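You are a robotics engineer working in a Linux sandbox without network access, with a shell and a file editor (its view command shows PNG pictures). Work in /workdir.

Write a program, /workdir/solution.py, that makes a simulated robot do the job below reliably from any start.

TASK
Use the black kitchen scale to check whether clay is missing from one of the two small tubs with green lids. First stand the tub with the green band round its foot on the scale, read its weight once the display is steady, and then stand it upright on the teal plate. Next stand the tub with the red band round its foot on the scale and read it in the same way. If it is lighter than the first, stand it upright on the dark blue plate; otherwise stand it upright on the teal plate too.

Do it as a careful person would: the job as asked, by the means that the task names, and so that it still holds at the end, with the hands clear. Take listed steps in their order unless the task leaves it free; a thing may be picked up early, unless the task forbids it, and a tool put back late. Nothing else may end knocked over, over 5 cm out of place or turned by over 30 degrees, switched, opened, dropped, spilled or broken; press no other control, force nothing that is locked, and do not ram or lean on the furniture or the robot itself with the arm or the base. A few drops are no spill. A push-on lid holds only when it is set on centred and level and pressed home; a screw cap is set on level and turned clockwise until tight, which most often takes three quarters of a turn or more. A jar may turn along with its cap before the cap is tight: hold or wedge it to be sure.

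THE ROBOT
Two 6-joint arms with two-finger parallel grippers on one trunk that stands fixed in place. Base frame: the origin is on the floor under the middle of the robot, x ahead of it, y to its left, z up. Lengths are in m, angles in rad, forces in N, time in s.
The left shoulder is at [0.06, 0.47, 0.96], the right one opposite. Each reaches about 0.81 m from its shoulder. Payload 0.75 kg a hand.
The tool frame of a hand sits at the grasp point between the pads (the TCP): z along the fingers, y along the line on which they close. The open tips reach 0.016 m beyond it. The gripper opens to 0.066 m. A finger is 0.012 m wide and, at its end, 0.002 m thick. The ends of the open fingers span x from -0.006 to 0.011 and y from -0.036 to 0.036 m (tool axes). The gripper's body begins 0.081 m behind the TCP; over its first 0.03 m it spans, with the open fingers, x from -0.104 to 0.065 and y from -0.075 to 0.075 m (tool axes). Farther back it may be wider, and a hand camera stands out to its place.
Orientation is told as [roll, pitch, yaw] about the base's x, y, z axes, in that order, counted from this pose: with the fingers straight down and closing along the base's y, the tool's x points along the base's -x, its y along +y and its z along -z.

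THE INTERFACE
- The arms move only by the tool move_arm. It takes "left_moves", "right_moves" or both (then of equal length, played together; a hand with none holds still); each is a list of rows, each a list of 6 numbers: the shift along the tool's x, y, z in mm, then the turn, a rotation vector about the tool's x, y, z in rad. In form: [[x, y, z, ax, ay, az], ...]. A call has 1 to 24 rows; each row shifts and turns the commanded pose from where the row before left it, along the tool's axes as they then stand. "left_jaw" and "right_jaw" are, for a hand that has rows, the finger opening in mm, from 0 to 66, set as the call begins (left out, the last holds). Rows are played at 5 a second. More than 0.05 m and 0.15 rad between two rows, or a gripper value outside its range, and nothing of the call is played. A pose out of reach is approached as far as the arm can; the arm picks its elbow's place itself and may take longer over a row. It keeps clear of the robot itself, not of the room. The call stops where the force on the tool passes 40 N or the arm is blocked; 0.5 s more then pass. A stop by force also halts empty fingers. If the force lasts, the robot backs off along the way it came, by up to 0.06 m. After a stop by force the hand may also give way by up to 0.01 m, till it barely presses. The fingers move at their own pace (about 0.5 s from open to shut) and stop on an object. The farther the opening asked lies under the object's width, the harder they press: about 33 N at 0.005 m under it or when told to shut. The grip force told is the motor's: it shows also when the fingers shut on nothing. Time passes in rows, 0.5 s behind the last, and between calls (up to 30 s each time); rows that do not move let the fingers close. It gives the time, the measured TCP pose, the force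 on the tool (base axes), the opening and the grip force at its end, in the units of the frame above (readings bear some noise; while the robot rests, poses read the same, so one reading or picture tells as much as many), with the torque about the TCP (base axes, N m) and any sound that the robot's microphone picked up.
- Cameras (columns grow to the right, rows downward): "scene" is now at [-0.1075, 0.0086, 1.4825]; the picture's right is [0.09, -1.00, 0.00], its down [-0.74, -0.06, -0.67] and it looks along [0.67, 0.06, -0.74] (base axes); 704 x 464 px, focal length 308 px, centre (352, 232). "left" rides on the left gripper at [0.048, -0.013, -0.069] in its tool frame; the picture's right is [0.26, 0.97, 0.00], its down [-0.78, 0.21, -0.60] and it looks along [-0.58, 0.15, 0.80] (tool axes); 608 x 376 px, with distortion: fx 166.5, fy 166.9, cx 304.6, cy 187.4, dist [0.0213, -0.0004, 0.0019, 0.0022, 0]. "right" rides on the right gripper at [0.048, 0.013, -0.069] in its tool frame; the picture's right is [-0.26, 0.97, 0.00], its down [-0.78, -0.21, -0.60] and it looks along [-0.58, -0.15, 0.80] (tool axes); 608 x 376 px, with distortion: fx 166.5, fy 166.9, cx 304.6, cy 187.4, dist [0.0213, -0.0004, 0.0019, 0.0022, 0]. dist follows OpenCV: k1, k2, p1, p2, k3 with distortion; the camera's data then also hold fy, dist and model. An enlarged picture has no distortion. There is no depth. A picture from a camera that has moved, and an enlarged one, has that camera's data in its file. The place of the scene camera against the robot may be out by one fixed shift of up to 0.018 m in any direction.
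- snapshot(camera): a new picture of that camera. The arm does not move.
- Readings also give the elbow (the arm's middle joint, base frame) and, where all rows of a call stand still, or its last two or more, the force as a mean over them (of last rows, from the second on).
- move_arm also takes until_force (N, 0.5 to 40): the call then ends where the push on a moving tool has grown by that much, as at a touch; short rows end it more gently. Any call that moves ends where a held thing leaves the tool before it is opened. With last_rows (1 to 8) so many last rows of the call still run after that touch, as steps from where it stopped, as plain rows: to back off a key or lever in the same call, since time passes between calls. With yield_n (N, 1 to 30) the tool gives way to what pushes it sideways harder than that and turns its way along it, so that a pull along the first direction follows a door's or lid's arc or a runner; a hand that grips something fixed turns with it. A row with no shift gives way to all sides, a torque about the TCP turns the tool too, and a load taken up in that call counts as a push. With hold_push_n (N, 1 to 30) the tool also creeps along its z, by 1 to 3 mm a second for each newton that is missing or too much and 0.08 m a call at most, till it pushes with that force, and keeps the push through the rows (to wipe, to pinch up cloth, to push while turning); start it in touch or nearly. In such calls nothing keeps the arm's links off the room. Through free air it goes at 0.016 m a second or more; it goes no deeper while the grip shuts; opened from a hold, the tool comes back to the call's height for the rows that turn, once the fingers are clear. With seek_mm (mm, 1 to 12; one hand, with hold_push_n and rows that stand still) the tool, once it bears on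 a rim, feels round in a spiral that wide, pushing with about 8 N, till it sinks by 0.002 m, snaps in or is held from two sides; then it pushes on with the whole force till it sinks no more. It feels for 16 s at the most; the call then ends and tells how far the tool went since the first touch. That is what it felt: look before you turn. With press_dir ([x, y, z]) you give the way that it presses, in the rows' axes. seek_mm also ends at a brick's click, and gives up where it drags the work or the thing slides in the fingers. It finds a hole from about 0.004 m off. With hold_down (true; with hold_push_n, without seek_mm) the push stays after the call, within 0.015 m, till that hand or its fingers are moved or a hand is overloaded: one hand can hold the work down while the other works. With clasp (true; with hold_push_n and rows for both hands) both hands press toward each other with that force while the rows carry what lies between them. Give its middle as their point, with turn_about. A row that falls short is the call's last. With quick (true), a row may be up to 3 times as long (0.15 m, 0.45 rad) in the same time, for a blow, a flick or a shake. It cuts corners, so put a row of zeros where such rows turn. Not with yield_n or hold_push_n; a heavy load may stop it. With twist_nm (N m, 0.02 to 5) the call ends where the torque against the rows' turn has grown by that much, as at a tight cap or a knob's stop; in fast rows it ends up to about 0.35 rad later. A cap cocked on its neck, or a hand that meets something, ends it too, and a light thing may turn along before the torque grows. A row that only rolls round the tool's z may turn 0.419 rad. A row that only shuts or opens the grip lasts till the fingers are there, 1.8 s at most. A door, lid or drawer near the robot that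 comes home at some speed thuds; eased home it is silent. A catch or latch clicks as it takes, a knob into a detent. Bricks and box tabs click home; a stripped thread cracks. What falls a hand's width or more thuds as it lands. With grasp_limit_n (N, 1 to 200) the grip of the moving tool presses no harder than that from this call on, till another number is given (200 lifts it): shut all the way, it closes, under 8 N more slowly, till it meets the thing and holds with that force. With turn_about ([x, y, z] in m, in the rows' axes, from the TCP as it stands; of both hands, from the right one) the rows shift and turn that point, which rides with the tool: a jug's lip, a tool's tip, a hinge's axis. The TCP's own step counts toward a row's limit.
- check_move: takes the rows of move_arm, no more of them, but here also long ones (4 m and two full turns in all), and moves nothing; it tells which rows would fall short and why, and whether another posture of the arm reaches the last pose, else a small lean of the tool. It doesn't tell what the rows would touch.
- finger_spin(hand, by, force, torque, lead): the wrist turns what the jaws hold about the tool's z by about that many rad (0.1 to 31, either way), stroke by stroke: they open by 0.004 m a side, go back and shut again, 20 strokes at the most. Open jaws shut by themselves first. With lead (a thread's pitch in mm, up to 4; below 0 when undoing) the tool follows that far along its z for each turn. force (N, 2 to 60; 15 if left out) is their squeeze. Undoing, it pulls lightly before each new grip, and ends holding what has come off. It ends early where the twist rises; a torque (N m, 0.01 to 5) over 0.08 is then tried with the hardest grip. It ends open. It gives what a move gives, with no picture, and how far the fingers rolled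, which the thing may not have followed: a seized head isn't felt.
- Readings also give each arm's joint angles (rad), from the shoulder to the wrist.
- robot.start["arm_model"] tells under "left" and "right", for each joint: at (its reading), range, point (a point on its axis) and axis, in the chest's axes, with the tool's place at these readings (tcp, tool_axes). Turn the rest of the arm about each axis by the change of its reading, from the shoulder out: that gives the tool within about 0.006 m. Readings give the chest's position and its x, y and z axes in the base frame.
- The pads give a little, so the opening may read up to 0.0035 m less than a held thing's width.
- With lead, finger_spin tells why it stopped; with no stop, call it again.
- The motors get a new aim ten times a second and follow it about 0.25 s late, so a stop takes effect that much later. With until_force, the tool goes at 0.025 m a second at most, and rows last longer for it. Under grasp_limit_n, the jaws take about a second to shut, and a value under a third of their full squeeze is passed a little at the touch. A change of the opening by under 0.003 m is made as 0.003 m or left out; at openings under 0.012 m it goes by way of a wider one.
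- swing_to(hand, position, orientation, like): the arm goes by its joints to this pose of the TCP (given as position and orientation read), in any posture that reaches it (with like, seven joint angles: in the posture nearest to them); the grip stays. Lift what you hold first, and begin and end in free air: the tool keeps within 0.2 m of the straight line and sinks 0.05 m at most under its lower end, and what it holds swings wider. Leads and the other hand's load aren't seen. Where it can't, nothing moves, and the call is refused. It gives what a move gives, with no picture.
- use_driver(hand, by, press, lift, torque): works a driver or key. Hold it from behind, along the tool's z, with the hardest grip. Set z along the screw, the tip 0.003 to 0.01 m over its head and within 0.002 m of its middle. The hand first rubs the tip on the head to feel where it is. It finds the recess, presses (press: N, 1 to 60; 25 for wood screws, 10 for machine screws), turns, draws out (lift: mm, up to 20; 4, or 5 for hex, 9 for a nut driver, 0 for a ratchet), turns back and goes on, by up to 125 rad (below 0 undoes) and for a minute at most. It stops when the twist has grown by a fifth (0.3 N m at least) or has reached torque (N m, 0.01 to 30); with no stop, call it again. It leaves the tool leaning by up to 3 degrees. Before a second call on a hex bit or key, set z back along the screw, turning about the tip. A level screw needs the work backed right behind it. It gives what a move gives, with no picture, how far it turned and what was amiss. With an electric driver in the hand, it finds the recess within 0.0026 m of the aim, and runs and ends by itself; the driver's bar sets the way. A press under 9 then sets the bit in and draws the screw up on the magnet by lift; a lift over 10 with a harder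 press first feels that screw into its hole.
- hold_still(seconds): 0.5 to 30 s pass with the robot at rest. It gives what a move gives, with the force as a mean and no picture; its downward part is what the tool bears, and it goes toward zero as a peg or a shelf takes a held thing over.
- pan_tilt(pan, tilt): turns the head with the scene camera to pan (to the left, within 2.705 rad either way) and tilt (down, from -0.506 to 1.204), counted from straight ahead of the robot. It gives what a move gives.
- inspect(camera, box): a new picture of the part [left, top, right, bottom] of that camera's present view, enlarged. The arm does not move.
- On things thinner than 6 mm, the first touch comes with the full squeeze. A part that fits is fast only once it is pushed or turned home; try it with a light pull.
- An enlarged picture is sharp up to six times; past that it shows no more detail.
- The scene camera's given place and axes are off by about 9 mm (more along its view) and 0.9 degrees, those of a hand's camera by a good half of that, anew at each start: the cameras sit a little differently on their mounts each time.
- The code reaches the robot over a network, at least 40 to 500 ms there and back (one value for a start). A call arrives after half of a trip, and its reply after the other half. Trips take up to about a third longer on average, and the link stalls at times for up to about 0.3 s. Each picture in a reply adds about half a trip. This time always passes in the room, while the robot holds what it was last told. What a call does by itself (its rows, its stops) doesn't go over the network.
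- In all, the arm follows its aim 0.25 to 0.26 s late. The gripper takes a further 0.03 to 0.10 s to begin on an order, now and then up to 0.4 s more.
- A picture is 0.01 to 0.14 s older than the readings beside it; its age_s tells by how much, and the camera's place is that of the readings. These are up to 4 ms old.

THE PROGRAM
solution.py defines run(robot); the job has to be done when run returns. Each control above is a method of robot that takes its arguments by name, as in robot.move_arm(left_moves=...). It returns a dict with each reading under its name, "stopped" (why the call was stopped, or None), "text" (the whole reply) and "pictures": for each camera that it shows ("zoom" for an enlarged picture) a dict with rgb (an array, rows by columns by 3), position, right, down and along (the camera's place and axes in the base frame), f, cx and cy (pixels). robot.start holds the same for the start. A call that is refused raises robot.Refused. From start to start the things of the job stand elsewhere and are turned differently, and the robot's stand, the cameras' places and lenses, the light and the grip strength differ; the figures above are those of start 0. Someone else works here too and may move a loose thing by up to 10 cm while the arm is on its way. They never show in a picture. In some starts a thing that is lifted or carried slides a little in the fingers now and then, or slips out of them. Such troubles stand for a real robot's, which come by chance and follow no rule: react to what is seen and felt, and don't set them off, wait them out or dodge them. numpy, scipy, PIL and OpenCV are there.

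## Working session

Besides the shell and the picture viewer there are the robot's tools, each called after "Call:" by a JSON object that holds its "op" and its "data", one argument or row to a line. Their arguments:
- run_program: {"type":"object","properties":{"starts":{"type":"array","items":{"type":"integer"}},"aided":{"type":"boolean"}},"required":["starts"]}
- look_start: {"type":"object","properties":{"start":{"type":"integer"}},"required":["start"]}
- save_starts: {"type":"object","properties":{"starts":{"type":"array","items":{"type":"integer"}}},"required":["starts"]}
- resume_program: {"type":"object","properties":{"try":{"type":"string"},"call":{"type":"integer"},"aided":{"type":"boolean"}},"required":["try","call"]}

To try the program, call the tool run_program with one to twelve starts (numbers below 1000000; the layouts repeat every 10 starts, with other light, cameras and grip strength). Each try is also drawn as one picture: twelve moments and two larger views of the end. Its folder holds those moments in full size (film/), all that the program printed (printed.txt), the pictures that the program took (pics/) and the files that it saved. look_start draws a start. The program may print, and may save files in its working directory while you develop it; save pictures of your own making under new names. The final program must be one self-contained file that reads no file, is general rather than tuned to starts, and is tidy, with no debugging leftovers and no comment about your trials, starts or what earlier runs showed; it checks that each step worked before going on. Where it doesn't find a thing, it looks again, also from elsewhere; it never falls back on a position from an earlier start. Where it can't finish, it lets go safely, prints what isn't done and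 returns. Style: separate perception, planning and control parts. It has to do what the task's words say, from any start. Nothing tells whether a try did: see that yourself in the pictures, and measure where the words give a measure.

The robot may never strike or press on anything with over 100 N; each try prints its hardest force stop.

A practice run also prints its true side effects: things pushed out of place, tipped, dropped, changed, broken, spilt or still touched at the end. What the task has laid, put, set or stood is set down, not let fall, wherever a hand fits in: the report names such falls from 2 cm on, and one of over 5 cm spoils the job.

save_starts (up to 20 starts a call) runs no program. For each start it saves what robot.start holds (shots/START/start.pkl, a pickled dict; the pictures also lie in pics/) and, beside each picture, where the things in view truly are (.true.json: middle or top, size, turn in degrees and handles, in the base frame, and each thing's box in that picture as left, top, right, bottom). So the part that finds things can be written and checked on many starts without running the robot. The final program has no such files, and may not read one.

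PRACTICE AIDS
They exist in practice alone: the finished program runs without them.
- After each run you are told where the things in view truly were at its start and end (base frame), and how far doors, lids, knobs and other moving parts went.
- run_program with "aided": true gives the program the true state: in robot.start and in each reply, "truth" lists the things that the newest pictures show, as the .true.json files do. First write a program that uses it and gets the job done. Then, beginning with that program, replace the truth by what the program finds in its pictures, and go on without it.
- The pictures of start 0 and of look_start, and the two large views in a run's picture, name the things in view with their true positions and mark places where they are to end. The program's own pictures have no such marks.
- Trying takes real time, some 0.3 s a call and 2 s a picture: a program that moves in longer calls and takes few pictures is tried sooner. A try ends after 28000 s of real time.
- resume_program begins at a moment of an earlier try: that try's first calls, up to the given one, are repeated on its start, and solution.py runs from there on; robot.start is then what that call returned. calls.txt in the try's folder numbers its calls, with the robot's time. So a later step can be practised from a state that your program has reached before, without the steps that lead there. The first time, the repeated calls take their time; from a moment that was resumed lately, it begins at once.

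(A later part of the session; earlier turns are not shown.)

Call:
{"op": "run_program", "data": {
  "starts": [1,2,3,4,5,6,7,8,9,13,16,18],
  "aided": true
}}

```text
start 1: the program ran to its end; ended at 12 s after 18 calls; force stops 0; side effects: none; picture: runs/006_start1/film.png
truly, at the start (base frame, m): modelling clay tub middle [0.38, 0.24, 0.929], turned 90.0 degrees; kitchen scale pan top [0.43, 0.062, 0.918], turned 180.0 degrees; side plate middle [0.385, 0.463, 0.911], turned 5.0 degrees; modelling clay tub middle [0.38, -0.07, 0.929], turned 90.0 degrees; side plate middle [0.43, -0.2, 0.911], turned 90.0 degrees; lid middle [0.38, 0.24, 0.956], turned 90.0 degrees; lid middle [0.38, -0.07, 0.956], turned 90.0 degrees; kitchen scale tare button middle [0.375, 0.166, 0.919], slid to -0.0 (shut 0.0, open 0.002); kitchen scale middle [0.43, 0.08, 0.909], turned 180.0 degrees; rice cooker heat dial middle [0.583, 0.16, 0.952], turned to 210.0 degrees (shut 210.0, open 0.0); slow cooker heat dial middle [0.583, -0.27, 0.952], turned to 210.0 degrees (shut 210.0, open 0.0); rice cooker lid middle [0.713, 0.16, 1.115], turned -90.0 degrees; side plate middle [0.435, -0.4, 0.911], turned 90.0 degrees; rice cooker middle [0.713, 0.16, 0.995], turned -90.0 degrees; stand mixer beater middle [0.6, 0.57, 1.031], turned to 0.0 degrees (shut 0.0, open 180.0); mixer bowl middle [0.6, 0.552, 1.016], turned -90.0 degrees
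truly, at the end (base frame, m): modelling clay tub middle [0.38, 0.24, 0.929], turned 90.0 degrees; kitchen scale pan top [0.43, 0.062, 0.918], turned 180.0 degrees; side plate middle [0.385, 0.463, 0.911], turned 5.0 degrees; modelling clay tub middle [0.38, -0.07, 0.929], turned 90.0 degrees; side plate middle [0.43, -0.2, 0.911], turned 90.0 degrees; crust crumb middle [0.395, -0.53, 0.903], turned 165.0 degrees; crust crumb middle [0.41, -0.575, 0.903], turned 50.0 degrees; crust crumb middle [0.44, -0.55, 0.903], turned 100.0 degrees; crust crumb middle [0.455, -0.59, 0.903], turned -140.0 degrees; stirring stick middle [0.366, -0.7, 0.904], turned 90.0 degrees; side plate middle [0.435, -0.4, 0.911], turned 90.0 degrees; sponge middle [0.41, 0.72, 0.916]; cereal bowl middle [0.45, -0.75, 0.929], turned 90.0 degrees; stand mixer beater middle [0.6, 0.57, 1.031], turned to 0.0 degrees (shut 0.0, open 180.0); mixer bowl middle [0.6, 0.552, 1.016], turned -90.0 degrees; lid middle [0.38, 0.24, 0.956], turned 90.0 degrees
truly, parts that move: kitchen scale tare button slides from 0 (shut) to 2 (open) mm: -0 at the start, -0 to -0 on the way, -0 at the end; rice cooker heat dial turns from 210 (shut) to 0 (open) degrees: 210 at the start, 210 to 210 on the way, 210 at the end; slow cooker heat dial turns from 210 (shut) to 0 (open) degrees: 210 at the start, 210 to 210 on the way, 210 at the end; stand mixer beater turns from 0 (shut) to 180 (open) degrees: 0 at the start, 0 to 0 on the way, 0 at the end; stand mixer head turns from 0 (shut) to 50 (open) degrees: -0 at the start, -0 to -0 on the way, -0 at the end; sandwich press plate turns from 0 (shut) to 100 (open) degrees: -0 at the start, -0 to -0 on the way, -0 at the end; stand mixer speed dial turns from 0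 (shut) to 120 (open) degrees: 0 at the start, 0 to 0 on the way, 0 at the end; gadget drawer slides from 0 (shut) to 390 (open) mm: 0 at the start, 0 to 0 on the way, 0 at the end
J left t 3.0 at [0.2895 0.5408 1.1169] err [ 0.2 -0.1 -3.1] deg [-1.11  0.5  -0.17] F [-1.7, -1.4, -5.9] gap 0.0659 0.0 [-0.312, -0.367, 0.0, 1.752, 0.016, 1.77, -0.012]
J right t 3.0 at [ 0.2858 -0.5411  1.1165] err [-3.5 -0.2 -3.5] deg [ 1.11 -0.1  -0.  ] F [-9.5, 3.4, -11.4] gap 0.0659 0.0 [-0.321, -0.384, 0.0, 1.768, 0.019, 1.763, -0.017]
J left t 4.8 at [0.2515 0.5298 1.1025] err [0.4 0.7 2.5] deg [-0.47 -1.3  -0.02] F [1.0, -0.5, 2.8] gap 0.0659 0.1 [-0.311, -0.253, 0.0, 1.759, 0.009, 2.054, -0.012]
J right t 4.8 at [ 0.251  -0.5324  1.1011] err [-0.1 -3.3  1.1] deg [ 0.87 -1.43 -0.17] F [1.5, -2.4, 4.9] gap 0.0659 0.1 [-0.326, -0.253, 0.0, 1.763, 0.012, 2.051, -0.026]
J left t 8.6 at [0.3176 0.552  1.1786] err [-0.3  2.2 -1.4] deg [-0.95  0.33  0.09] F [4.6, 4.2, 7.7] gap 0.0659 0.0 [-0.337, -0.949, 0.0, 2.299, 0.072, 0.583, -0.059]
J right t 8.6 at [ 0.3167 -0.5543  1.1768] err [-1.2 -4.5 -3.2] deg [ 1.33  0.68 -0.3 ] F [6.5, -4.8, 9.8] gap 0.0659 0.0 [-0.36, -0.948, 0.0, 2.299, 0.103, 0.59, -0.089]
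J left t 10.8 at [0.2877 0.541  1.08  ] err [-1.6  0.1  0. ] deg [-0.64 -0.93  0.29] F [-3.7, -1.3, -3.7] gap 0.0659 0.2 [-0.319, -0.81, 0.0, 2.272, 0.024, 1.058, -0.017]
J right t 10.8 at [ 0.2854 -0.5422  1.076 ] err [-3.9 -1.3 -4. ] deg [ 1.03 -0.33 -0.05] F [-8.8, 0.7, -10.4] gap 0.0659 0.1 [-0.344, -0.81, 0.0, 2.281, 0.045, 1.061, -0.045]

start 2: the program ran to its end; ended at 14 s after 18 calls; force stops 0; side effects: none; picture: runs/006_start2/film.png
truly, at the start (base frame, m): modelling clay tub middle [0.38, 0.24, 0.929], turned 90.0 degrees; kitchen scale pan top [0.43, 0.062, 0.918], turned 180.0 degrees; side plate middle [0.377, 0.415, 0.911], turned 4.0 degrees; modelling clay tub middle [0.38, -0.07, 0.929], turned 90.0 degrees; side plate middle [0.43, -0.2, 0.911], turned 90.0 degrees; lid middle [0.38, 0.24, 0.956], turned 90.0 degrees; lid middle [0.38, -0.07, 0.956], turned 90.0 degrees; kitchen scale tare button middle [0.375, 0.166, 0.919], slid to -0.0 (shut 0.0, open 0.002); kitchen scale middle [0.43, 0.08, 0.909], turned 180.0 degrees; rice cooker heat dial middle [0.583, 0.16, 0.952], turned to 210.0 degrees (shut 210.0, open 0.0); rice cooker lid middle [0.713, 0.16, 1.115], turned -90.0 degrees; slow cooker heat dial middle [0.583, -0.27, 0.952], turned to 210.0 degrees (shut 210.0, open 0.0); rice cooker middle [0.713, 0.16, 0.995], turned -90.0 degrees; stand mixer beater middle [0.6, 0.57, 1.031], turned to 0.0 degrees (shut 0.0, open 180.0); mixer bowl middle [0.6, 0.552, 1.016], turned -90.0 degrees; side plate middle [0.435, -0.4, 0.911], turned 90.0 degrees
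truly, at the end (base frame, m): modelling clay tub middle [0.38, 0.24, 0.929], turned 90.0 degrees; kitchen scale pan top [0.43, 0.062, 0.918], turned 180.0 degrees; side plate middle [0.377, 0.415, 0.911], turned 4.0 degrees; modelling clay tub middle [0.38, -0.07, 0.929], turned 90.0 degrees; side plate middle [0.43, -0.2, 0.911], turned 90.0 degrees; crust crumb middle [0.395, -0.53, 0.903], turned 165.0 degrees; crust crumb middle [0.41, -0.575, 0.903], turned 50.0 degrees; crust crumb middle [0.44, -0.55, 0.903], turned 100.0 degrees; crust crumb middle [0.455, -0.59, 0.903], turned -140.0 degrees; stirring stick middle [0.366, -0.7, 0.904], turned 90.0 degrees; side plate middle [0.435, -0.4, 0.911], turned 90.0 degrees; sponge middle [0.41, 0.72, 0.916]; cereal bowl middle [0.45, -0.75, 0.929], turned 90.0 degrees; stand mixer beater middle [0.6, 0.57, 1.031], turned to 0.0 degrees (shut 0.0, open 180.0); mixer bowl middle [0.6, 0.552, 1.016], turned -90.0 degrees; lid middle [0.38, 0.24, 0.956], turned 90.0 degrees
truly, parts that move: kitchen scale tare button slides from 0 (shut) to 2 (open) mm: -0 at the start, -0 to -0 on the way, -0 at the end; rice cooker heat dial turns from 210 (shut) to 0 (open) degrees: 210 at the start, 210 to 210 on the way, 210 at the end; slow cooker heat dial turns from 210 (shut) to 0 (open) degrees: 210 at the start, 210 to 210 on the way, 210 at the end; stand mixer beater turns from 0 (shut) to 180 (open) degrees: 0 at the start, 0 to 0 on the way, 0 at the end; stand mixer head turns from 0 (shut) to 50 (open) degrees: -0 at the start, -0 to -0 on the way, -0 at the end; sandwich press plate turns from 0 (shut) to 100 (open) degrees: -0 at the start, -0 to -0 on the way, -0 at the end; stand mixer speed dial turns from 0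 (shut) to 120 (open) degrees: 0 at the start, 0 to 0 on the way, 0 at the end
J left t 3.2 at [0.2881 0.5401 1.1161] err [-1.2 -0.8 -3.9] deg [-0.8  -0.13 -0.11] F [2.3, -1.5, 0.3] gap 0.0661 0.1 [-0.311, -0.379, 0.0, 1.765, 0.014, 1.758, -0.009]
J right t 3.2 at [ 0.2861 -0.5418  1.1166] err [-3.2 -0.9 -3.4] deg [1.16 0.06 0.05] F [-7.8, 3.3, -9.0] gap 0.0661 0.1 [-0.325, -0.38, 0.0, 1.765, 0.019, 1.765, -0.023]
J left t 5.3 at [0.2526 0.5303 1.102 ] err [1.5 1.2 2. ] deg [-0.52 -1.5   0.14] F [-0.1, 0.9, 4.3] gap 0.0661 0.0 [-0.312, -0.251, 0.0, 1.758, 0.01, 2.051, -0.012]
J right t 5.3 at [ 0.2512 -0.5316  1.1014] err [ 0.1 -2.5  1.4] deg [ 1.04 -1.59 -0.09] F [0.0, -1.2, 2.9] gap 0.0661 0.1 [-0.325, -0.255, 0.0, 1.763, 0.014, 2.051, -0.026]
J left t 9.3 at [0.3187 0.5508 1.1779] err [ 0.8  1.  -2.1] deg [-0.81  0.56 -0.12] F [6.7, 0.5, 8.1] gap 0.0661 0.1 [-0.326, -0.948, 0.0, 2.299, 0.056, 0.583, -0.047]
J right t 9.3 at [ 0.3165 -0.5545  1.1755] err [-1.4 -4.7 -4.5] deg [ 1.12  0.7  -0.15] F [6.1, -1.2, 7.7] gap 0.0661 0.1 [-0.361, -0.951, 0.0, 2.306, 0.108, 0.586, -0.098]
J left t 11.7 at [0.2872 0.5407 1.0791] err [-2.1 -0.2 -0.9] deg [-0.45 -0.75  0.05] F [-6.4, 0.8, -8.3] gap 0.0661 0.1 [-0.318, -0.812, 0.0, 2.276, 0.023, 1.056, -0.019]
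J right t 11.7 at [ 0.2861 -0.5413  1.0776] err [-3.2 -0.4 -2.4] deg [ 1.02 -0.81 -0.17] F [-6.5, 0.8, -7.4] gap 0.0661 0.1 [-0.335, -0.813, 0.0, 2.281, 0.042, 1.056, -0.035]

start 3: the program ran to its end; ended at 13 s after 18 calls; force stops 0; side effects: none; picture: runs/006_start3/film.png
truly, at the start (base frame, m): modelling clay tub middle [0.38, 0.24, 0.929], turned 90.0 degrees; kitchen scale pan top [0.43, 0.062, 0.918], turned -180.0 degrees; side plate middle [0.377, 0.446, 0.911], turned 3.0 degrees; modelling clay tub middle [0.38, -0.07, 0.929], turned 90.0 degrees; side plate middle [0.43, -0.2, 0.911], turned 90.0 degrees; lid middle [0.38, 0.24, 0.956], turned 90.0 degrees; lid middle [0.38, -0.07, 0.956], turned 90.0 degrees; kitchen scale tare button middle [0.375, 0.166, 0.919], slid to -0.0 (shut 0.0, open 0.002); kitchen scale middle [0.43, 0.08, 0.909], turned -180.0 degrees; rice cooker heat dial middle [0.583, 0.16, 0.952], turned to 210.0 degrees (shut 210.0, open 0.0); slow cooker heat dial middle [0.583, -0.27, 0.952], turned to 210.0 degrees (shut 210.0, open 0.0); rice cooker lid middle [0.713, 0.16, 1.115], turned -90.0 degrees; side plate middle [0.435, -0.4, 0.911], turned 90.0 degrees; stand mixer beater middle [0.6, 0.57, 1.031], turned to 0.0 degrees (shut 0.0, open 180.0); mixer bowl middle [0.6, 0.552, 1.016], turned -90.0 degrees; rice cooker middle [0.713, 0.16, 0.995], turned -90.0 degrees
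truly, at the end (base frame, m): modelling clay tub middle [0.38, 0.24, 0.929], turned 90.0 degrees; kitchen scale pan top [0.43, 0.062, 0.918], turned -180.0 degrees; side plate middle [0.377, 0.446, 0.911], turned 3.0 degrees; modelling clay tub middle [0.38, -0.07, 0.929], turned 90.0 degrees; side plate middle [0.43, -0.2, 0.911], turned 90.0 degrees; crust crumb middle [0.395, -0.53, 0.903], turned 165.0 degrees; crust crumb middle [0.41, -0.575, 0.903], turned 50.0 degrees; crust crumb middle [0.44, -0.55, 0.903], turned 100.0 degrees; stirring stick middle [0.366, -0.7, 0.904], turned 90.0 degrees; crust crumb middle [0.455, -0.59, 0.903], turned -140.0 degrees; side plate middle [0.435, -0.4, 0.911], turned 90.0 degrees; sponge middle [0.41, 0.72, 0.916]; cereal bowl middle [0.45, -0.75, 0.929], turned 90.0 degrees; stand mixer beater middle [0.6, 0.57, 1.031], turned to 0.0 degrees (shut 0.0, open 180.0); mixer bowl middle [0.6, 0.552, 1.016], turned -90.0 degrees; lid middle [0.38, 0.24, 0.956], turned 90.0 degrees
truly, parts that move: kitchen scale tare button slides from 0 (shut) to 2 (open) mm: -0 at the start, -0 to -0 on the way, -0 at the end; rice cooker heat dial turns from 210 (shut) to 0 (open) degrees: 210 at the start, 210 to 210 on the way, 210 at the end; slow cooker heat dial turns from 210 (shut) to 0 (open) degrees: 210 at the start, 210 to 210 on the way, 210 at the end; stand mixer beater turns from 0 (shut) to 180 (open) degrees: 0 at the start, 0 to 0 on the way, 0 at the end; stand mixer head turns from 0 (shut) to 50 (open) degrees: -0 at the start, -0 to -0 on the way, -0 at the end; sandwich press plate turns from 0 (shut) to 100 (open) degrees: -0 at the start, -0 to -0 on the way, -0 at the end; stand mixer speed dial turns from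 0 (shut) to 120 (open) degrees: 0 at the start, 0 to 0 on the way, 0 at the end; gadget drawer slides from 0 (shut) to 390 (open) mm: 0 at the start, 0 to 0 on the way, 0 at the end
J left t 3.0 at [0.2898 0.5426 1.1161] err [ 0.5  1.7 -3.9] deg [-1.06  0.33 -0.05] F [-0.5, -1.7, -5.5] gap 0.0659 0.1 [-0.318, -0.367, 0.0, 1.756, 0.016, 1.765, -0.017]
J right t 3.0 at [ 0.2862 -0.5398  1.1167] err [-3.1  1.1 -3.3] deg [ 1.23 -0.08  0.17] F [-8.5, 3.7, -9.1] gap 0.0659 0.2 [-0.316, -0.382, 0.0, 1.766, 0.021, 1.765, -0.016]
J left t 4.8 at [0.2525 0.5311 1.1027] err [1.4 2.  2.7] deg [-0.39 -1.58  0.09] F [-0.2, 1.5, 3.0] gap 0.0659 0.1 [-0.316, -0.253, 0.0, 1.756, 0.009, 2.053, -0.016]
J right t 4.8 at [ 0.2516 -0.5314  1.1007] err [ 0.5 -2.3  0.7] deg [ 1.06 -1.36 -0.13] F [1.0, -1.3, 3.3] gap 0.0659 0.1 [-0.323, -0.251, 0.0, 1.763, 0.016, 2.051, -0.023]
J left t 9.1 at [0.3181 0.5519 1.1778] err [ 0.2  2.1 -2.2] deg [-1.    0.38 -0.14] F [7.0, 1.7, 8.8] gap 0.0659 0.0 [-0.34, -0.948, 0.0, 2.3, 0.082, 0.581, -0.07]
J right t 9.1 at [ 0.318  -0.5532  1.1747] err [ 0.1 -3.4 -5.3] deg [1.5  0.32 0.05] F [7.1, -0.8, 8.8] gap 0.0659 0.1 [-0.358, -0.948, 0.0, 2.311, 0.113, 0.576, -0.096]
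J left t 11.3 at [0.2875 0.5404 1.0792] err [-1.8 -0.5 -0.8] deg [-0.51 -1.01  0.18] F [-6.8, -1.1, -8.3] gap 0.0659 0.1 [-0.319, -0.813, 0.0, 2.278, 0.026, 1.054, -0.019]
J right t 11.3 at [ 0.2865 -0.5413  1.0771] err [-2.8 -0.4 -2.9] deg [ 1.13 -0.79  0.07] F [-7.7, -0.2, -8.9] gap 0.0659 0.1 [-0.342, -0.812, 0.0, 2.281, 0.049, 1.054, -0.045]

start 4: the program ran to its end; ended at 12 s after 18 calls; force stops 0; side effects: none; picture: runs/006_start4/film.png
truly, at the start (base frame, m): modelling clay tub middle [0.43, 0.19, 0.929], turned 90.0 degrees; kitchen scale pan top [0.48, 0.012, 0.918], turned -180.0 degrees; side plate middle [0.419, 0.384, 0.911], turned -89.0 degrees; modelling clay tub middle [0.43, -0.12, 0.929], turned 90.0 degrees; side plate middle [0.48, -0.25, 0.911], turned 90.0 degrees; lid middle [0.43, 0.19, 0.956], turned 90.0 degrees; lid middle [0.43, -0.12, 0.956], turned 90.0 degrees; kitchen scale tare button middle [0.425, 0.116, 0.919], slid to -0.0 (shut 0.0, open 0.002); kitchen scale middle [0.48, 0.03, 0.909], turned -180.0 degrees; rice cooker heat dial middle [0.633, 0.11, 0.952], turned to 210.0 degrees (shut 210.0, open 0.0)
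truly, at the end (base frame, m): modelling clay tub middle [0.43, 0.19, 0.929], turned 90.0 degrees; kitchen scale pan top [0.48, 0.012, 0.918], turned -180.0 degrees; side plate middle [0.419, 0.384, 0.911], turned -89.0 degrees; modelling clay tub middle [0.43, -0.12, 0.929], turned 90.0 degrees; side plate middle [0.48, -0.25, 0.911], turned 90.0 degrees; crust crumb middle [0.445, -0.58, 0.903], turned 165.0 degrees; crust crumb middle [0.46, -0.625, 0.903], turned 50.0 degrees; sponge middle [0.46, 0.67, 0.916]; crust crumb middle [0.49, -0.6, 0.903], turned 100.0 degrees; side plate middle [0.485, -0.45, 0.911], turned 90.0 degrees; crust crumb middle [0.505, -0.64, 0.903], turned -140.0 degrees; stirring stick middle [0.416, -0.75, 0.904], turned 90.0 degrees; cereal bowl middle [0.46, 0.82, 0.929], turned 90.0 degrees; cereal bowl middle [0.5, -0.8, 0.929], turned 90.0 degrees; stand mixer beater middle [0.65, 0.52, 1.031], turned to 0.0 degrees (shut 0.0, open 180.0); mixer bowl middle [0.65, 0.502, 1.016], turned -90.0 degrees
truly, parts that move: kitchen scale tare button slides from 0 (shut) to 2 (open) mm: -0 at the start, -0 to -0 on the way, -0 at the end; rice cooker heat dial turns from 210 (shut) to 0 (open) degrees: 210 at the start, 210 to 210 on the way, 210 at the end; slow cooker heat dial turns from 210 (shut) to 0 (open) degrees: 210 at the start, 210 to 210 on the way, 210 at the end; stand mixer head turns from 0 (shut) to 50 (open) degrees: -0 at the start, -0 to -0 on the way, -0 at the end; stand mixer beater turns from 0 (shut) to 180 (open) degrees: 0 at the start, 0 to 0 on the way, 0 at the end; dishwasher start button slides from 0 (shut) to 2 (open) mm: -0 at the start, -0 to -0 on the way, -0 at the end
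J left t 3.0 at [0.2874 0.5413 1.117 ] err [-1.9  0.4 -3. ] deg [-1.02 -0.01 -0.17] F [-9.3, -4.5, -8.0] gap 0.066 0.0 [-0.318, -0.377, 0.0, 1.759, 0.017, 1.766, -0.019]
J right t 3.0 at [ 0.2858 -0.5402  1.1162] err [-3.5  0.7 -3.8] deg [1.39 0.05 0.28] F [-8.4, 3.4, -10.3] gap 0.066 0.1 [-0.319, -0.382, 0.0, 1.766, 0.023, 1.766, -0.021]
J left t 4.6 at [0.2514 0.5302 1.1011] err [0.3 1.1 1.1] deg [-0.82 -1.41  0.09] F [-0.5, 1.6, 4.3] gap 0.066 0.0 [-0.316, -0.253, 0.0, 1.763, 0.014, 2.051, -0.017]
J right t 4.6 at [ 0.252  -0.5317  1.1008] err [ 0.9 -2.6  0.8] deg [ 0.84 -1.53 -0.05] F [1.1, -0.9, 5.2] gap 0.066 0.1 [-0.323, -0.251, 0.0, 1.763, 0.014, 2.049, -0.023]
J left t 8.5 at [0.3184 0.5533 1.1769] err [ 0.5  3.5 -3.1] deg [-1.3   0.63  0.3 ] F [7.6, 3.7, 7.8] gap 0.066 0.2 [-0.344, -0.944, 0.0, 2.299, 0.077, 0.585, -0.061]
J right t 8.5 at [ 0.3167 -0.5539  1.1767] err [-1.2 -4.1 -3.3] deg [ 1.46  0.21 -0.18] F [5.3, -4.8, 9.4] gap 0.066 0.1 [-0.363, -0.949, 0.0, 2.304, 0.119, 0.583, -0.099]
J left t 10.5 at [0.2866 0.5408 1.0782] err [-2.7 -0.1 -1.8] deg [-1.   -0.87  0.06] F [-6.9, -2.5, -8.7] gap 0.066 0.1 [-0.335, -0.812, 0.0, 2.278, 0.044, 1.058, -0.038]
J right t 10.5 at [ 0.2861 -0.5416  1.077 ] err [-3.2 -0.7 -3. ] deg [ 1.2  -0.57  0.12] F [-4.8, 3.7, -7.7] gap 0.066 0.1 [-0.344, -0.81, 0.0, 2.279, 0.051, 1.059, -0.051]

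start 5: the program ran to its end; ended at 21 s after 18 calls; force stops 0; side effects: none; picture: runs/006_start5/film.png
truly, at the start (base frame, m): modelling clay tub middle [0.38, 0.24, 0.929], turned 90.0 degrees; kitchen scale pan top [0.43, 0.062, 0.918], turned 180.0 degrees; side plate middle [0.373, 0.4, 0.911], turned -88.0 degrees; modelling clay tub middle [0.38, -0.07, 0.929], turned 90.0 degrees; side plate middle [0.43, -0.2, 0.911], turned 90.0 degrees; lid middle [0.38, 0.24, 0.956], turned 90.0 degrees; lid middle [0.38, -0.07, 0.956], turned 90.0 degrees; kitchen scale tare button middle [0.375, 0.166, 0.919], slid to -0.0 (shut 0.0, open 0.002); kitchen scale middle [0.43, 0.08, 0.909], turned 180.0 degrees; rice cooker heat dial middle [0.583, 0.16, 0.952], turned to 210.0 degrees (shut 210.0, open 0.0); slow cooker heat dial middle [0.583, -0.27, 0.952], turned to 210.0 degrees (shut 210.0, open 0.0); rice cooker lid middle [0.713, 0.16, 1.115], turned -90.0 degrees; mixer bowl middle [0.6, 0.552, 1.016], turned -90.0 degrees; side plate middle [0.435, -0.4, 0.911], turned 90.0 degrees; rice cooker middle [0.713, 0.16, 0.995], turned -90.0 degrees; utensil drawer middle [0.531, -0.028, 0.745], slid to 0.0 (shut 0.0, open 0.39)
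truly, at the end (base frame, m): modelling clay tub middle [0.38, 0.24, 0.929], turned 90.0 degrees; kitchen scale pan top [0.43, 0.062, 0.918], turned 180.0 degrees; side plate middle [0.373, 0.4, 0.911], turned -88.0 degrees; modelling clay tub middle [0.38, -0.07, 0.929], turned 90.0 degrees; side plate middle [0.43, -0.2, 0.911], turned 90.0 degrees; crust crumb middle [0.395, -0.53, 0.903], turned 165.0 degrees; crust crumb middle [0.41, -0.575, 0.903], turned 50.0 degrees; crust crumb middle [0.44, -0.55, 0.903], turned 100.0 degrees; stirring stick middle [0.366, -0.7, 0.904], turned 90.0 degrees; crust crumb middle [0.455, -0.59, 0.903], turned -140.0 degrees; side plate middle [0.435, -0.4, 0.911], turned 90.0 degrees; sponge middle [0.41, 0.72, 0.916]; cereal bowl middle [0.45, -0.75, 0.929], turned 90.0 degrees; stand mixer beater middle [0.6, 0.57, 1.031], turned to 0.0 degrees (shut 0.0, open 180.0); mixer bowl middle [0.6, 0.552, 1.016], turned -90.0 degrees; lid middle [0.38, 0.24, 0.956], turned 90.0 degrees
truly, parts that move: kitchen scale tare button slides from 0 (shut) to 2 (open) mm: -0 at the start, -0 to -0 on the way, -0 at the end; rice cooker heat dial turns from 210 (shut) to 0 (open) degrees: 210 at the start, 210 to 210 on the way, 210 at the end; slow cooker heat dial turns from 210 (shut) to 0 (open) degrees: 210 at the start, 210 to 210 on the way, 210 at the end; utensil drawer slides from 0 (shut) to 390 (open) mm: 0 at the start, 0 to 0 on the way, 0 at the end; stand mixer head turns from 0 (shut) to 50 (open) degrees: -0 at the start, -0 to -0 on the way, -0 at the end; sandwich press plate turns from 0 (shut) to 100 (open) degrees: -0 at the start, -0 to -0 on the way, -0 at the end; stand mixer beater turns from 0 (shut) to 180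 (open) degrees: 0 at the start, 0 to 0 on the way, 0 at the end; stand mixer speed dial turns from 0 (shut) to 120 (open) degrees: 0 at the start, 0 to 0 on the way, 0 at the end
J left t 3.4 at [0.2907 0.5413 1.1166] err [ 1.4  0.4 -3.4] deg [-0.9   0.2   0.23] F [-3.4, -1.8, -6.4] gap 0.0659 0.2 [-0.312, -0.365, 0.0, 1.752, 0.014, 1.765, -0.007]
J right t 3.4 at [ 0.2872 -0.5404  1.1156] err [-2.1  0.5 -4.4] deg [1.55 0.18 0.39] F [-9.2, 4.6, -10.2] gap 0.0659 0.1 [-0.321, -0.377, 0.0, 1.766, 0.024, 1.765, -0.024]
J left t 6.5 at [0.2528 0.5303 1.1004] err [1.7 1.2 0.4] deg [-0.36 -1.69  0.2 ] F [0.1, 1.0, 4.5] gap 0.0659 0.1 [-0.312, -0.253, 0.0, 1.763, 0.01, 2.044, -0.01]
J right t 6.5 at [ 0.2526 -0.5317  1.1003] err [ 1.5 -2.6  0.3] deg [ 1.01 -1.7   0.03] F [1.6, -0.8, 5.4] gap 0.0659 0.1 [-0.323, -0.251, 0.0, 1.763, 0.016, 2.046, -0.026]
J left t 11.6 at [0.318  0.5508 1.1765] err [ 0.1  1.  -3.5] deg [-1.08  0.89  0.14] F [7.1, 1.7, 8.1] gap 0.0659 0.1 [-0.318, -0.946, 0.0, 2.299, 0.033, 0.59, -0.023]
J right t 11.6 at [ 0.3184 -0.5535  1.1766] err [ 0.5 -3.7 -3.4] deg [1.58 0.65 0.05] F [5.9, -0.7, 9.7] gap 0.0659 0.0 [-0.361, -0.942, 0.0, 2.299, 0.12, 0.586, -0.101]
J left t 15.1 at [0.2855 0.5383 1.0781] err [-3.8 -2.6 -1.9] deg [-0.55 -0.9   0.24] F [-6.4, -3.9, -9.0] gap 0.0659 0.0 [-0.304, -0.822, 0.0, 2.283, 0.012, 1.058, 0.002]
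J right t 15.1 at [ 0.2871 -0.543   1.0773] err [-2.2 -2.1 -2.7] deg [ 1.18 -0.92  0.08] F [-5.5, 0.0, -6.2] gap 0.0659 0.0 [-0.354, -0.808, 0.0, 2.279, 0.061, 1.054, -0.063]

start 6: the program ran to its end; ended at 14 s after 18 calls; force stops 0; side effects: none; picture: runs/006_start6/film.png
truly, at the start (base frame, m): modelling clay tub middle [0.43, 0.24, 0.929], turned 90.0 degrees; kitchen scale pan top [0.48, 0.062, 0.918], turned -180.0 degrees; side plate middle [0.43, 0.434, 0.911], turned -176.0 degrees; modelling clay tub middle [0.43, -0.07, 0.929], turned 90.0 degrees; side plate middle [0.48, -0.2, 0.911], turned 90.0 degrees; lid middle [0.43, -0.07, 0.956], turned 90.0 degrees; lid middle [0.43, 0.24, 0.956], turned 90.0 degrees; kitchen scale tare button middle [0.425, 0.166, 0.919], slid to -0.0 (shut 0.0, open 0.002); kitchen scale middle [0.48, 0.08, 0.909], turned -180.0 degrees; rice cooker heat dial middle [0.633, 0.16, 0.952], turned to 210.0 degrees (shut 210.0, open 0.0); side plate middle [0.485, -0.4, 0.911], turned 90.0 degrees; slow cooker heat dial middle [0.633, -0.27, 0.952], turned to 210.0 degrees (shut 210.0, open 0.0)
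truly, at the end (base frame, m): modelling clay tub middle [0.43, 0.24, 0.929], turned 90.0 degrees; kitchen scale pan top [0.48, 0.062, 0.918], turned -180.0 degrees; side plate middle [0.43, 0.434, 0.911], turned -176.0 degrees; modelling clay tub middle [0.43, -0.07, 0.929], turned 90.0 degrees; side plate middle [0.48, -0.2, 0.911], turned 90.0 degrees; crust crumb middle [0.445, -0.53, 0.903], turned 165.0 degrees; crust crumb middle [0.46, -0.575, 0.903], turned 50.0 degrees; crust crumb middle [0.49, -0.55, 0.903], turned 100.0 degrees; stirring stick middle [0.416, -0.7, 0.904], turned 90.0 degrees; crust crumb middle [0.505, -0.59, 0.903], turned -140.0 degrees; side plate middle [0.485, -0.4, 0.911], turned 90.0 degrees; sponge middle [0.46, 0.72, 0.916]; cereal bowl middle [0.5, -0.75, 0.929], turned 90.0 degrees; lid middle [0.43, 0.24, 0.956], turned 90.0 degrees; stand mixer beater middle [0.65, 0.57, 1.031], turned to 0.0 degrees (shut 0.0, open 180.0); mixer bowl middle [0.65, 0.552, 1.016], turned -90.0 degrees
truly, parts that move: kitchen scale tare button slides from 0 (shut) to 2 (open) mm: -0 at the start, -0 to -0 on the way, -0 at the end; rice cooker heat dial turns from 210 (shut) to 0 (open) degrees: 210 at the start, 210 to 210 on the way, 210 at the end; slow cooker heat dial turns from 210 (shut) to 0 (open) degrees: 210 at the start, 210 to 210 on the way, 210 at the end; stand mixer beater turns from 0 (shut) to 180 (open) degrees: 0 at the start, 0 to 0 on the way, 0 at the end; stand mixer head turns from 0 (shut) to 50 (open) degrees: -0 at the start, -0 to -0 on the way, -0 at the end; gadget drawer slides from 0 (shut) to 390 (open) mm: 0 at the start, 0 to 0 on the way, 0 at the end
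J left t 3.0 at [0.2854 0.5418 1.1193] err [-3.9  0.9 -0.7] deg [-0.92  0.07  0.  ] F [-5.3, -3.2, -2.7] gap 0.0659 0.1 [-0.321, -0.38, 0.0, 1.756, 0.016, 1.775, -0.019]
J right t 3.0 at [ 0.2845 -0.5401  1.116 ] err [-4.8  0.8 -4. ] deg [1.1  0.26 0.17] F [-9.5, 3.5, -9.1] gap 0.0659 0.1 [-0.318, -0.384, 0.0, 1.77, 0.017, 1.768, -0.019]
J left t 5.2 at [0.2518 0.5309 1.1021] err [0.7 1.8 2.1] deg [-0.73 -1.38 -0.02] F [0.4, 1.4, 5.3] gap 0.0659 0.1 [-0.316, -0.253, 0.0, 1.759, 0.01, 2.053, -0.019]
J right t 5.2 at [ 0.2509 -0.5313  1.1009] err [-0.2 -2.2  0.9] deg [ 0.92 -1.26 -0.17] F [2.1, -0.6, 3.9] gap 0.0659 0.1 [-0.323, -0.253, 0.0, 1.765, 0.014, 2.051, -0.023]
J left t 9.3 at [0.318  0.5527 1.1769] err [ 0.1  2.9 -3.1] deg [-0.93  0.4   0.19] F [5.6, 4.3, 9.7] gap 0.0659 0.1 [-0.333, -0.948, 0.0, 2.304, 0.059, 0.579, -0.047]
J right t 9.3 at [ 0.3172 -0.5533  1.1769] err [-0.7 -3.5 -3.1] deg [1.49 0.57 0.18] F [5.4, -2.9, 9.7] gap 0.0659 0.1 [-0.37, -0.948, 0.0, 2.3, 0.136, 0.59, -0.119]
J left t 11.7 at [0.2868 0.5408 1.0769] err [-2.5 -0.1 -3.1] deg [-1.03 -0.63 -0.02] F [-7.8, -0.5, -10.1] gap 0.0659 0.1 [-0.332, -0.81, 0.0, 2.279, 0.038, 1.056, -0.033]
J right t 11.7 at [ 0.2858 -0.542   1.0757] err [-3.5 -1.1 -4.3] deg [ 1.24 -0.59 -0.25] F [-7.0, 2.0, -9.1] gap 0.0659 0.0 [-0.346, -0.812, 0.0, 2.285, 0.051, 1.058, -0.047]

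start 7: the program ran to its end; ended at 11 s after 18 calls; force stops 0; side effects: none; picture: runs/006_start7/film.png
truly, at the start (base frame, m): modelling clay tub middle [0.38, 0.19, 0.929], turned 90.0 degrees; kitchen scale pan top [0.43, 0.012, 0.918], turned 180.0 degrees; side plate middle [0.379, 0.355, 0.911], turned 94.0 degrees; modelling clay tub middle [0.38, -0.12, 0.929], turned 90.0 degrees; side plate middle [0.43, -0.25, 0.911], turned 90.0 degrees; lid middle [0.38, 0.19, 0.956], turned 90.0 degrees; lid middle [0.38, -0.12, 0.956], turned 90.0 degrees; kitchen scale tare button middle [0.375, 0.116, 0.919], slid to -0.0 (shut 0.0, open 0.002); kitchen scale middle [0.43, 0.03, 0.909], turned 180.0 degrees; rice cooker heat dial middle [0.583, 0.11, 0.952], turned to 210.0 degrees (shut 210.0, open 0.0); rice cooker lid middle [0.713, 0.11, 1.115], turned -90.0 degrees; slow cooker heat dial middle [0.583, -0.32, 0.952], turned to 210.0 degrees (shut 210.0, open 0.0); rice cooker middle [0.713, 0.11, 0.995], turned -90.0 degrees; utensil drawer middle [0.531, -0.078, 0.745], slid to 0.0 (shut 0.0, open 0.39); side plate middle [0.435, -0.45, 0.911], turned 90.0 degrees
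truly, at the end (base frame, m): modelling clay tub middle [0.38, 0.19, 0.929], turned 90.0 degrees; kitchen scale pan top [0.43, 0.012, 0.918], turned 180.0 degrees; side plate middle [0.379, 0.355, 0.911], turned 94.0 degrees; modelling clay tub middle [0.38, -0.12, 0.929], turned 90.0 degrees; side plate middle [0.43, -0.25, 0.911], turned 90.0 degrees; crust crumb middle [0.395, -0.58, 0.903], turned 165.0 degrees; crust crumb middle [0.41, -0.625, 0.903], turned 50.0 degrees; sponge middle [0.41, 0.67, 0.916]; crust crumb middle [0.44, -0.6, 0.903], turned 100.0 degrees; side plate middle [0.435, -0.45, 0.911], turned 90.0 degrees; crust crumb middle [0.455, -0.64, 0.903], turned -140.0 degrees; stirring stick middle [0.366, -0.75, 0.904], turned 90.0 degrees; stand mixer beater middle [0.6, 0.52, 1.031], turned to 0.0 degrees (shut 0.0, open 180.0); mixer bowl middle [0.6, 0.502, 1.016], turned -90.0 degrees; cereal bowl middle [0.41, 0.82, 0.929], turned 90.0 degrees; cereal bowl middle [0.45, -0.8, 0.929], turned 90.0 degrees
truly, parts that move: kitchen scale tare button slides from 0 (shut) to 2 (open) mm: -0 at the start, -0 to -0 on the way, -0 at the end; rice cooker heat dial turns from 210 (shut) to 0 (open) degrees: 210 at the start, 210 to 210 on the way, 210 at the end; slow cooker heat dial turns from 210 (shut) to 0 (open) degrees: 210 at the start, 210 to 210 on the way, 210 at the end; utensil drawer slides from 0 (shut) to 390 (open) mm: 0 at the start, 0 to 0 on the way, 0 at the end; stand mixer beater turns from 0 (shut) to 180 (open) degrees: 0 at the start, 0 to 0 on the way, 0 at the end; stand mixer head turns from 0 (shut) to 50 (open) degrees: -0 at the start, -0 to -0 on the way, -0 at the end; sandwich press plate turns from 0 (shut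) to 100 (open) degrees: -0 at the start, -0 to -0 on the way, -0 at the end; gadget drawer slides from 0 (shut) to 390 (open) mm: 0 at the start, 0 to 0 on the way, 0 at the end
J left t 3.0 at [0.2864 0.5418 1.1183] err [-2.9  0.9 -1.7] deg [-0.88 -0.27  0.  ] F [-8.3, -4.7, -9.7] gap 0.0659 0.0 [-0.321, -0.382, 0.0, 1.761, 0.016, 1.765, -0.019]
J right t 3.0 at [ 0.2855 -0.5411  1.1172] err [-3.8 -0.2 -2.8] deg [1.03 0.23 0.4 ] F [-8.7, 3.1, -7.6] gap 0.0659 0.1 [-0.319, -0.382, 0.0, 1.763, 0.016, 1.77, -0.023]
J left t 4.6 at [0.2522 0.5313 1.1017] err [1.1 2.2 1.7] deg [-0.71 -1.43 -0.02] F [2.5, 2.3, 4.7] gap 0.0659 0.1 [-0.319, -0.251, 0.0, 1.758, 0.01, 2.051, -0.021]
J right t 4.6 at [ 0.2519 -0.5317  1.1013] err [ 0.8 -2.6  1.3] deg [ 0.83 -1.41  0.14] F [-0.5, -1.9, 4.3] gap 0.0659 0.0 [-0.321, -0.251, 0.0, 1.761, 0.01, 2.051, -0.024]
J left t 8.2 at [0.3179 0.5535 1.1778] err [-0.   3.7 -2.2] deg [-1.2   0.43  0.01] F [5.6, 3.3, 8.2] gap 0.0659 0.1 [-0.354, -0.946, 0.0, 2.299, 0.101, 0.585, -0.087]
J right t 8.2 at [ 0.3182 -0.5532  1.1763] err [ 0.3 -3.4 -3.7] deg [ 1.26  0.53 -0.18] F [6.2, -3.7, 7.5] gap 0.0659 0.0 [-0.347, -0.946, 0.0, 2.302, 0.087, 0.581, -0.072]
J left t 10.3 at [0.2866 0.5414 1.0774] err [-2.7  0.5 -2.6] deg [-0.94 -0.61  0.04] F [-7.2, -0.2, -10.5] gap 0.0659 0.1 [-0.333, -0.81, 0.0, 2.279, 0.038, 1.058, -0.035]
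J right t 10.3 at [ 0.2864 -0.5417  1.0777] err [-2.9 -0.8 -2.3] deg [ 1.12 -0.66 -0.03] F [-6.8, 0.6, -7.2] gap 0.0659 0.0 [-0.339, -0.81, 0.0, 2.278, 0.044, 1.059, -0.04]

start 8: the program ran to its end; ended at 15 s after 18 calls; force stops 0; side effects: none; picture: runs/006_start8/film.png
truly, at the start (base frame, m): modelling clay tub middle [0.43, 0.19, 0.929], turned 90.0 degrees; kitchen scale pan top [0.48, 0.012, 0.918], turned 180.0 degrees; side plate middle [0.48, 0.33, 0.911], turned 90.0 degrees; modelling clay tub middle [0.43, -0.12, 0.929], turned 90.0 degrees; side plate middle [0.48, -0.25, 0.911], turned 90.0 degrees; lid middle [0.43, -0.12, 0.956], turned 90.0 degrees; lid middle [0.43, 0.19, 0.956], turned 90.0 degrees; kitchen scale tare button middle [0.425, 0.116, 0.919], slid to -0.0 (shut 0.0, open 0.002); kitchen scale middle [0.48, 0.03, 0.909], turned 180.0 degrees; rice cooker heat dial middle [0.633, 0.11, 0.952], turned to 210.0 degrees (shut 210.0, open 0.0); slow cooker heat dial middle [0.633, -0.32, 0.952], turned to 210.0 degrees (shut 210.0, open 0.0); side plate middle [0.485, -0.45, 0.911], turned 90.0 degrees
truly, at the end (base frame, m): modelling clay tub middle [0.43, 0.19, 0.929], turned 90.0 degrees; kitchen scale pan top [0.48, 0.012, 0.918], turned 180.0 degrees; side plate middle [0.48, 0.33, 0.911], turned 90.0 degrees; modelling clay tub middle [0.43, -0.12, 0.929], turned 90.0 degrees; side plate middle [0.48, -0.25, 0.911], turned 90.0 degrees; crust crumb middle [0.445, -0.58, 0.903], turned 165.0 degrees; crust crumb middle [0.46, -0.625, 0.903], turned 50.0 degrees; sponge middle [0.46, 0.67, 0.916]; crust crumb middle [0.49, -0.6, 0.903], turned 100.0 degrees; side plate middle [0.485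, -0.45, 0.911], turned 90.0 degrees; crust crumb middle [0.505, -0.64, 0.903], turned -140.0 degrees; stirring stick middle [0.416, -0.75, 0.904], turned 90.0 degrees; cereal bowl middle [0.46, 0.82, 0.929], turned 90.0 degrees; stand mixer beater middle [0.65, 0.52, 1.031], turned to 0.0 degrees (shut 0.0, open 180.0); mixer bowl middle [0.65, 0.502, 1.016], turned -90.0 degrees; cereal bowl middle [0.5, -0.8, 0.929], turned 90.0 degrees
truly, parts that move: kitchen scale tare button slides from 0 (shut) to 2 (open) mm: -0 at the start, -0 to -0 on the way, -0 at the end; rice cooker heat dial turns from 210 (shut) to 0 (open) degrees: 210 at the start, 210 to 210 on the way, 210 at the end; slow cooker heat dial turns from 210 (shut) to 0 (open) degrees: 210 at the start, 210 to 210 on the way, 210 at the end; stand mixer head turns from 0 (shut) to 50 (open) degrees: -0 at the start, -0 to -0 on the way, -0 at the end; stand mixer beater turns from 0 (shut) to 180 (open) degrees: 0 at the start, 0 to 0 on the way, 0 at the end; gadget drawer slides from 0 (shut) to 390 (open) mm: 0 at the start, 0 to 0 on the way, 0 at the end; dishwasher start button slides from 0 (shut) to 2 (open) mm: -0 at the start, -0 to -0 on the way, -0 at the end
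J left t 2.8 at [0.2854 0.5401 1.1169] err [-3.9 -0.8 -3.1] deg [-1.08  0.21 -0.11] F [-9.2, -3.6, -11.1] gap 0.066 0.1 [-0.316, -0.382, 0.0, 1.766, 0.017, 1.768, -0.016]
J right t 2.8 at [ 0.2859 -0.5415  1.1166] err [-3.4 -0.6 -3.4] deg [ 1.02 -0.01  0.4 ] F [-7.9, 4.0, -8.6] gap 0.066 0.0 [-0.321, -0.382, 0.0, 1.766, 0.017, 1.765, -0.026]
J left t 5.1 at [0.2518 0.5305 1.1011] err [0.7 1.4 1.1] deg [-0.86 -1.3   0.15] F [1.0, 2.1, 6.4] gap 0.066 0.0 [-0.319, -0.251, 0.0, 1.763, 0.014, 2.051, -0.017]
J right t 5.1 at [ 0.2519 -0.532   1.1009] err [ 0.8 -2.9  0.9] deg [ 0.81 -1.28  0.16] F [1.0, -0.8, 3.9] gap 0.066 0.1 [-0.321, -0.25, 0.0, 1.761, 0.01, 2.051, -0.026]
J left t 9.3 at [0.3173 0.5525 1.1774] err [-0.6  2.7 -2.6] deg [-1.25  0.65 -0.11] F [6.4, 0.8, 9.0] gap 0.066 0.1 [-0.351, -0.946, 0.0, 2.299, 0.099, 0.59, -0.087]
J right t 9.3 at [ 0.3174 -0.553   1.1764] err [-0.5 -3.2 -3.6] deg [1.35 0.5  0.2 ] F [6.6, -1.5, 8.4] gap 0.066 0.1 [-0.363, -0.948, 0.0, 2.304, 0.126, 0.585, -0.11]
J left t 11.9 at [0.2874 0.5413 1.0768] err [-1.9  0.4 -3.2] deg [-1.16 -0.68  0.05] F [-6.3, 0.9, -8.6] gap 0.066 0.0 [-0.335, -0.808, 0.0, 2.279, 0.042, 1.054, -0.035]
J right t 11.9 at [ 0.2867 -0.5413  1.0759] err [-2.6 -0.4 -4.1] deg [ 1.16 -0.38 -0.18] F [-5.7, 1.4, -8.7] gap 0.066 0.2 [-0.335, -0.806, 0.0, 2.281, 0.042, 1.059, -0.037]

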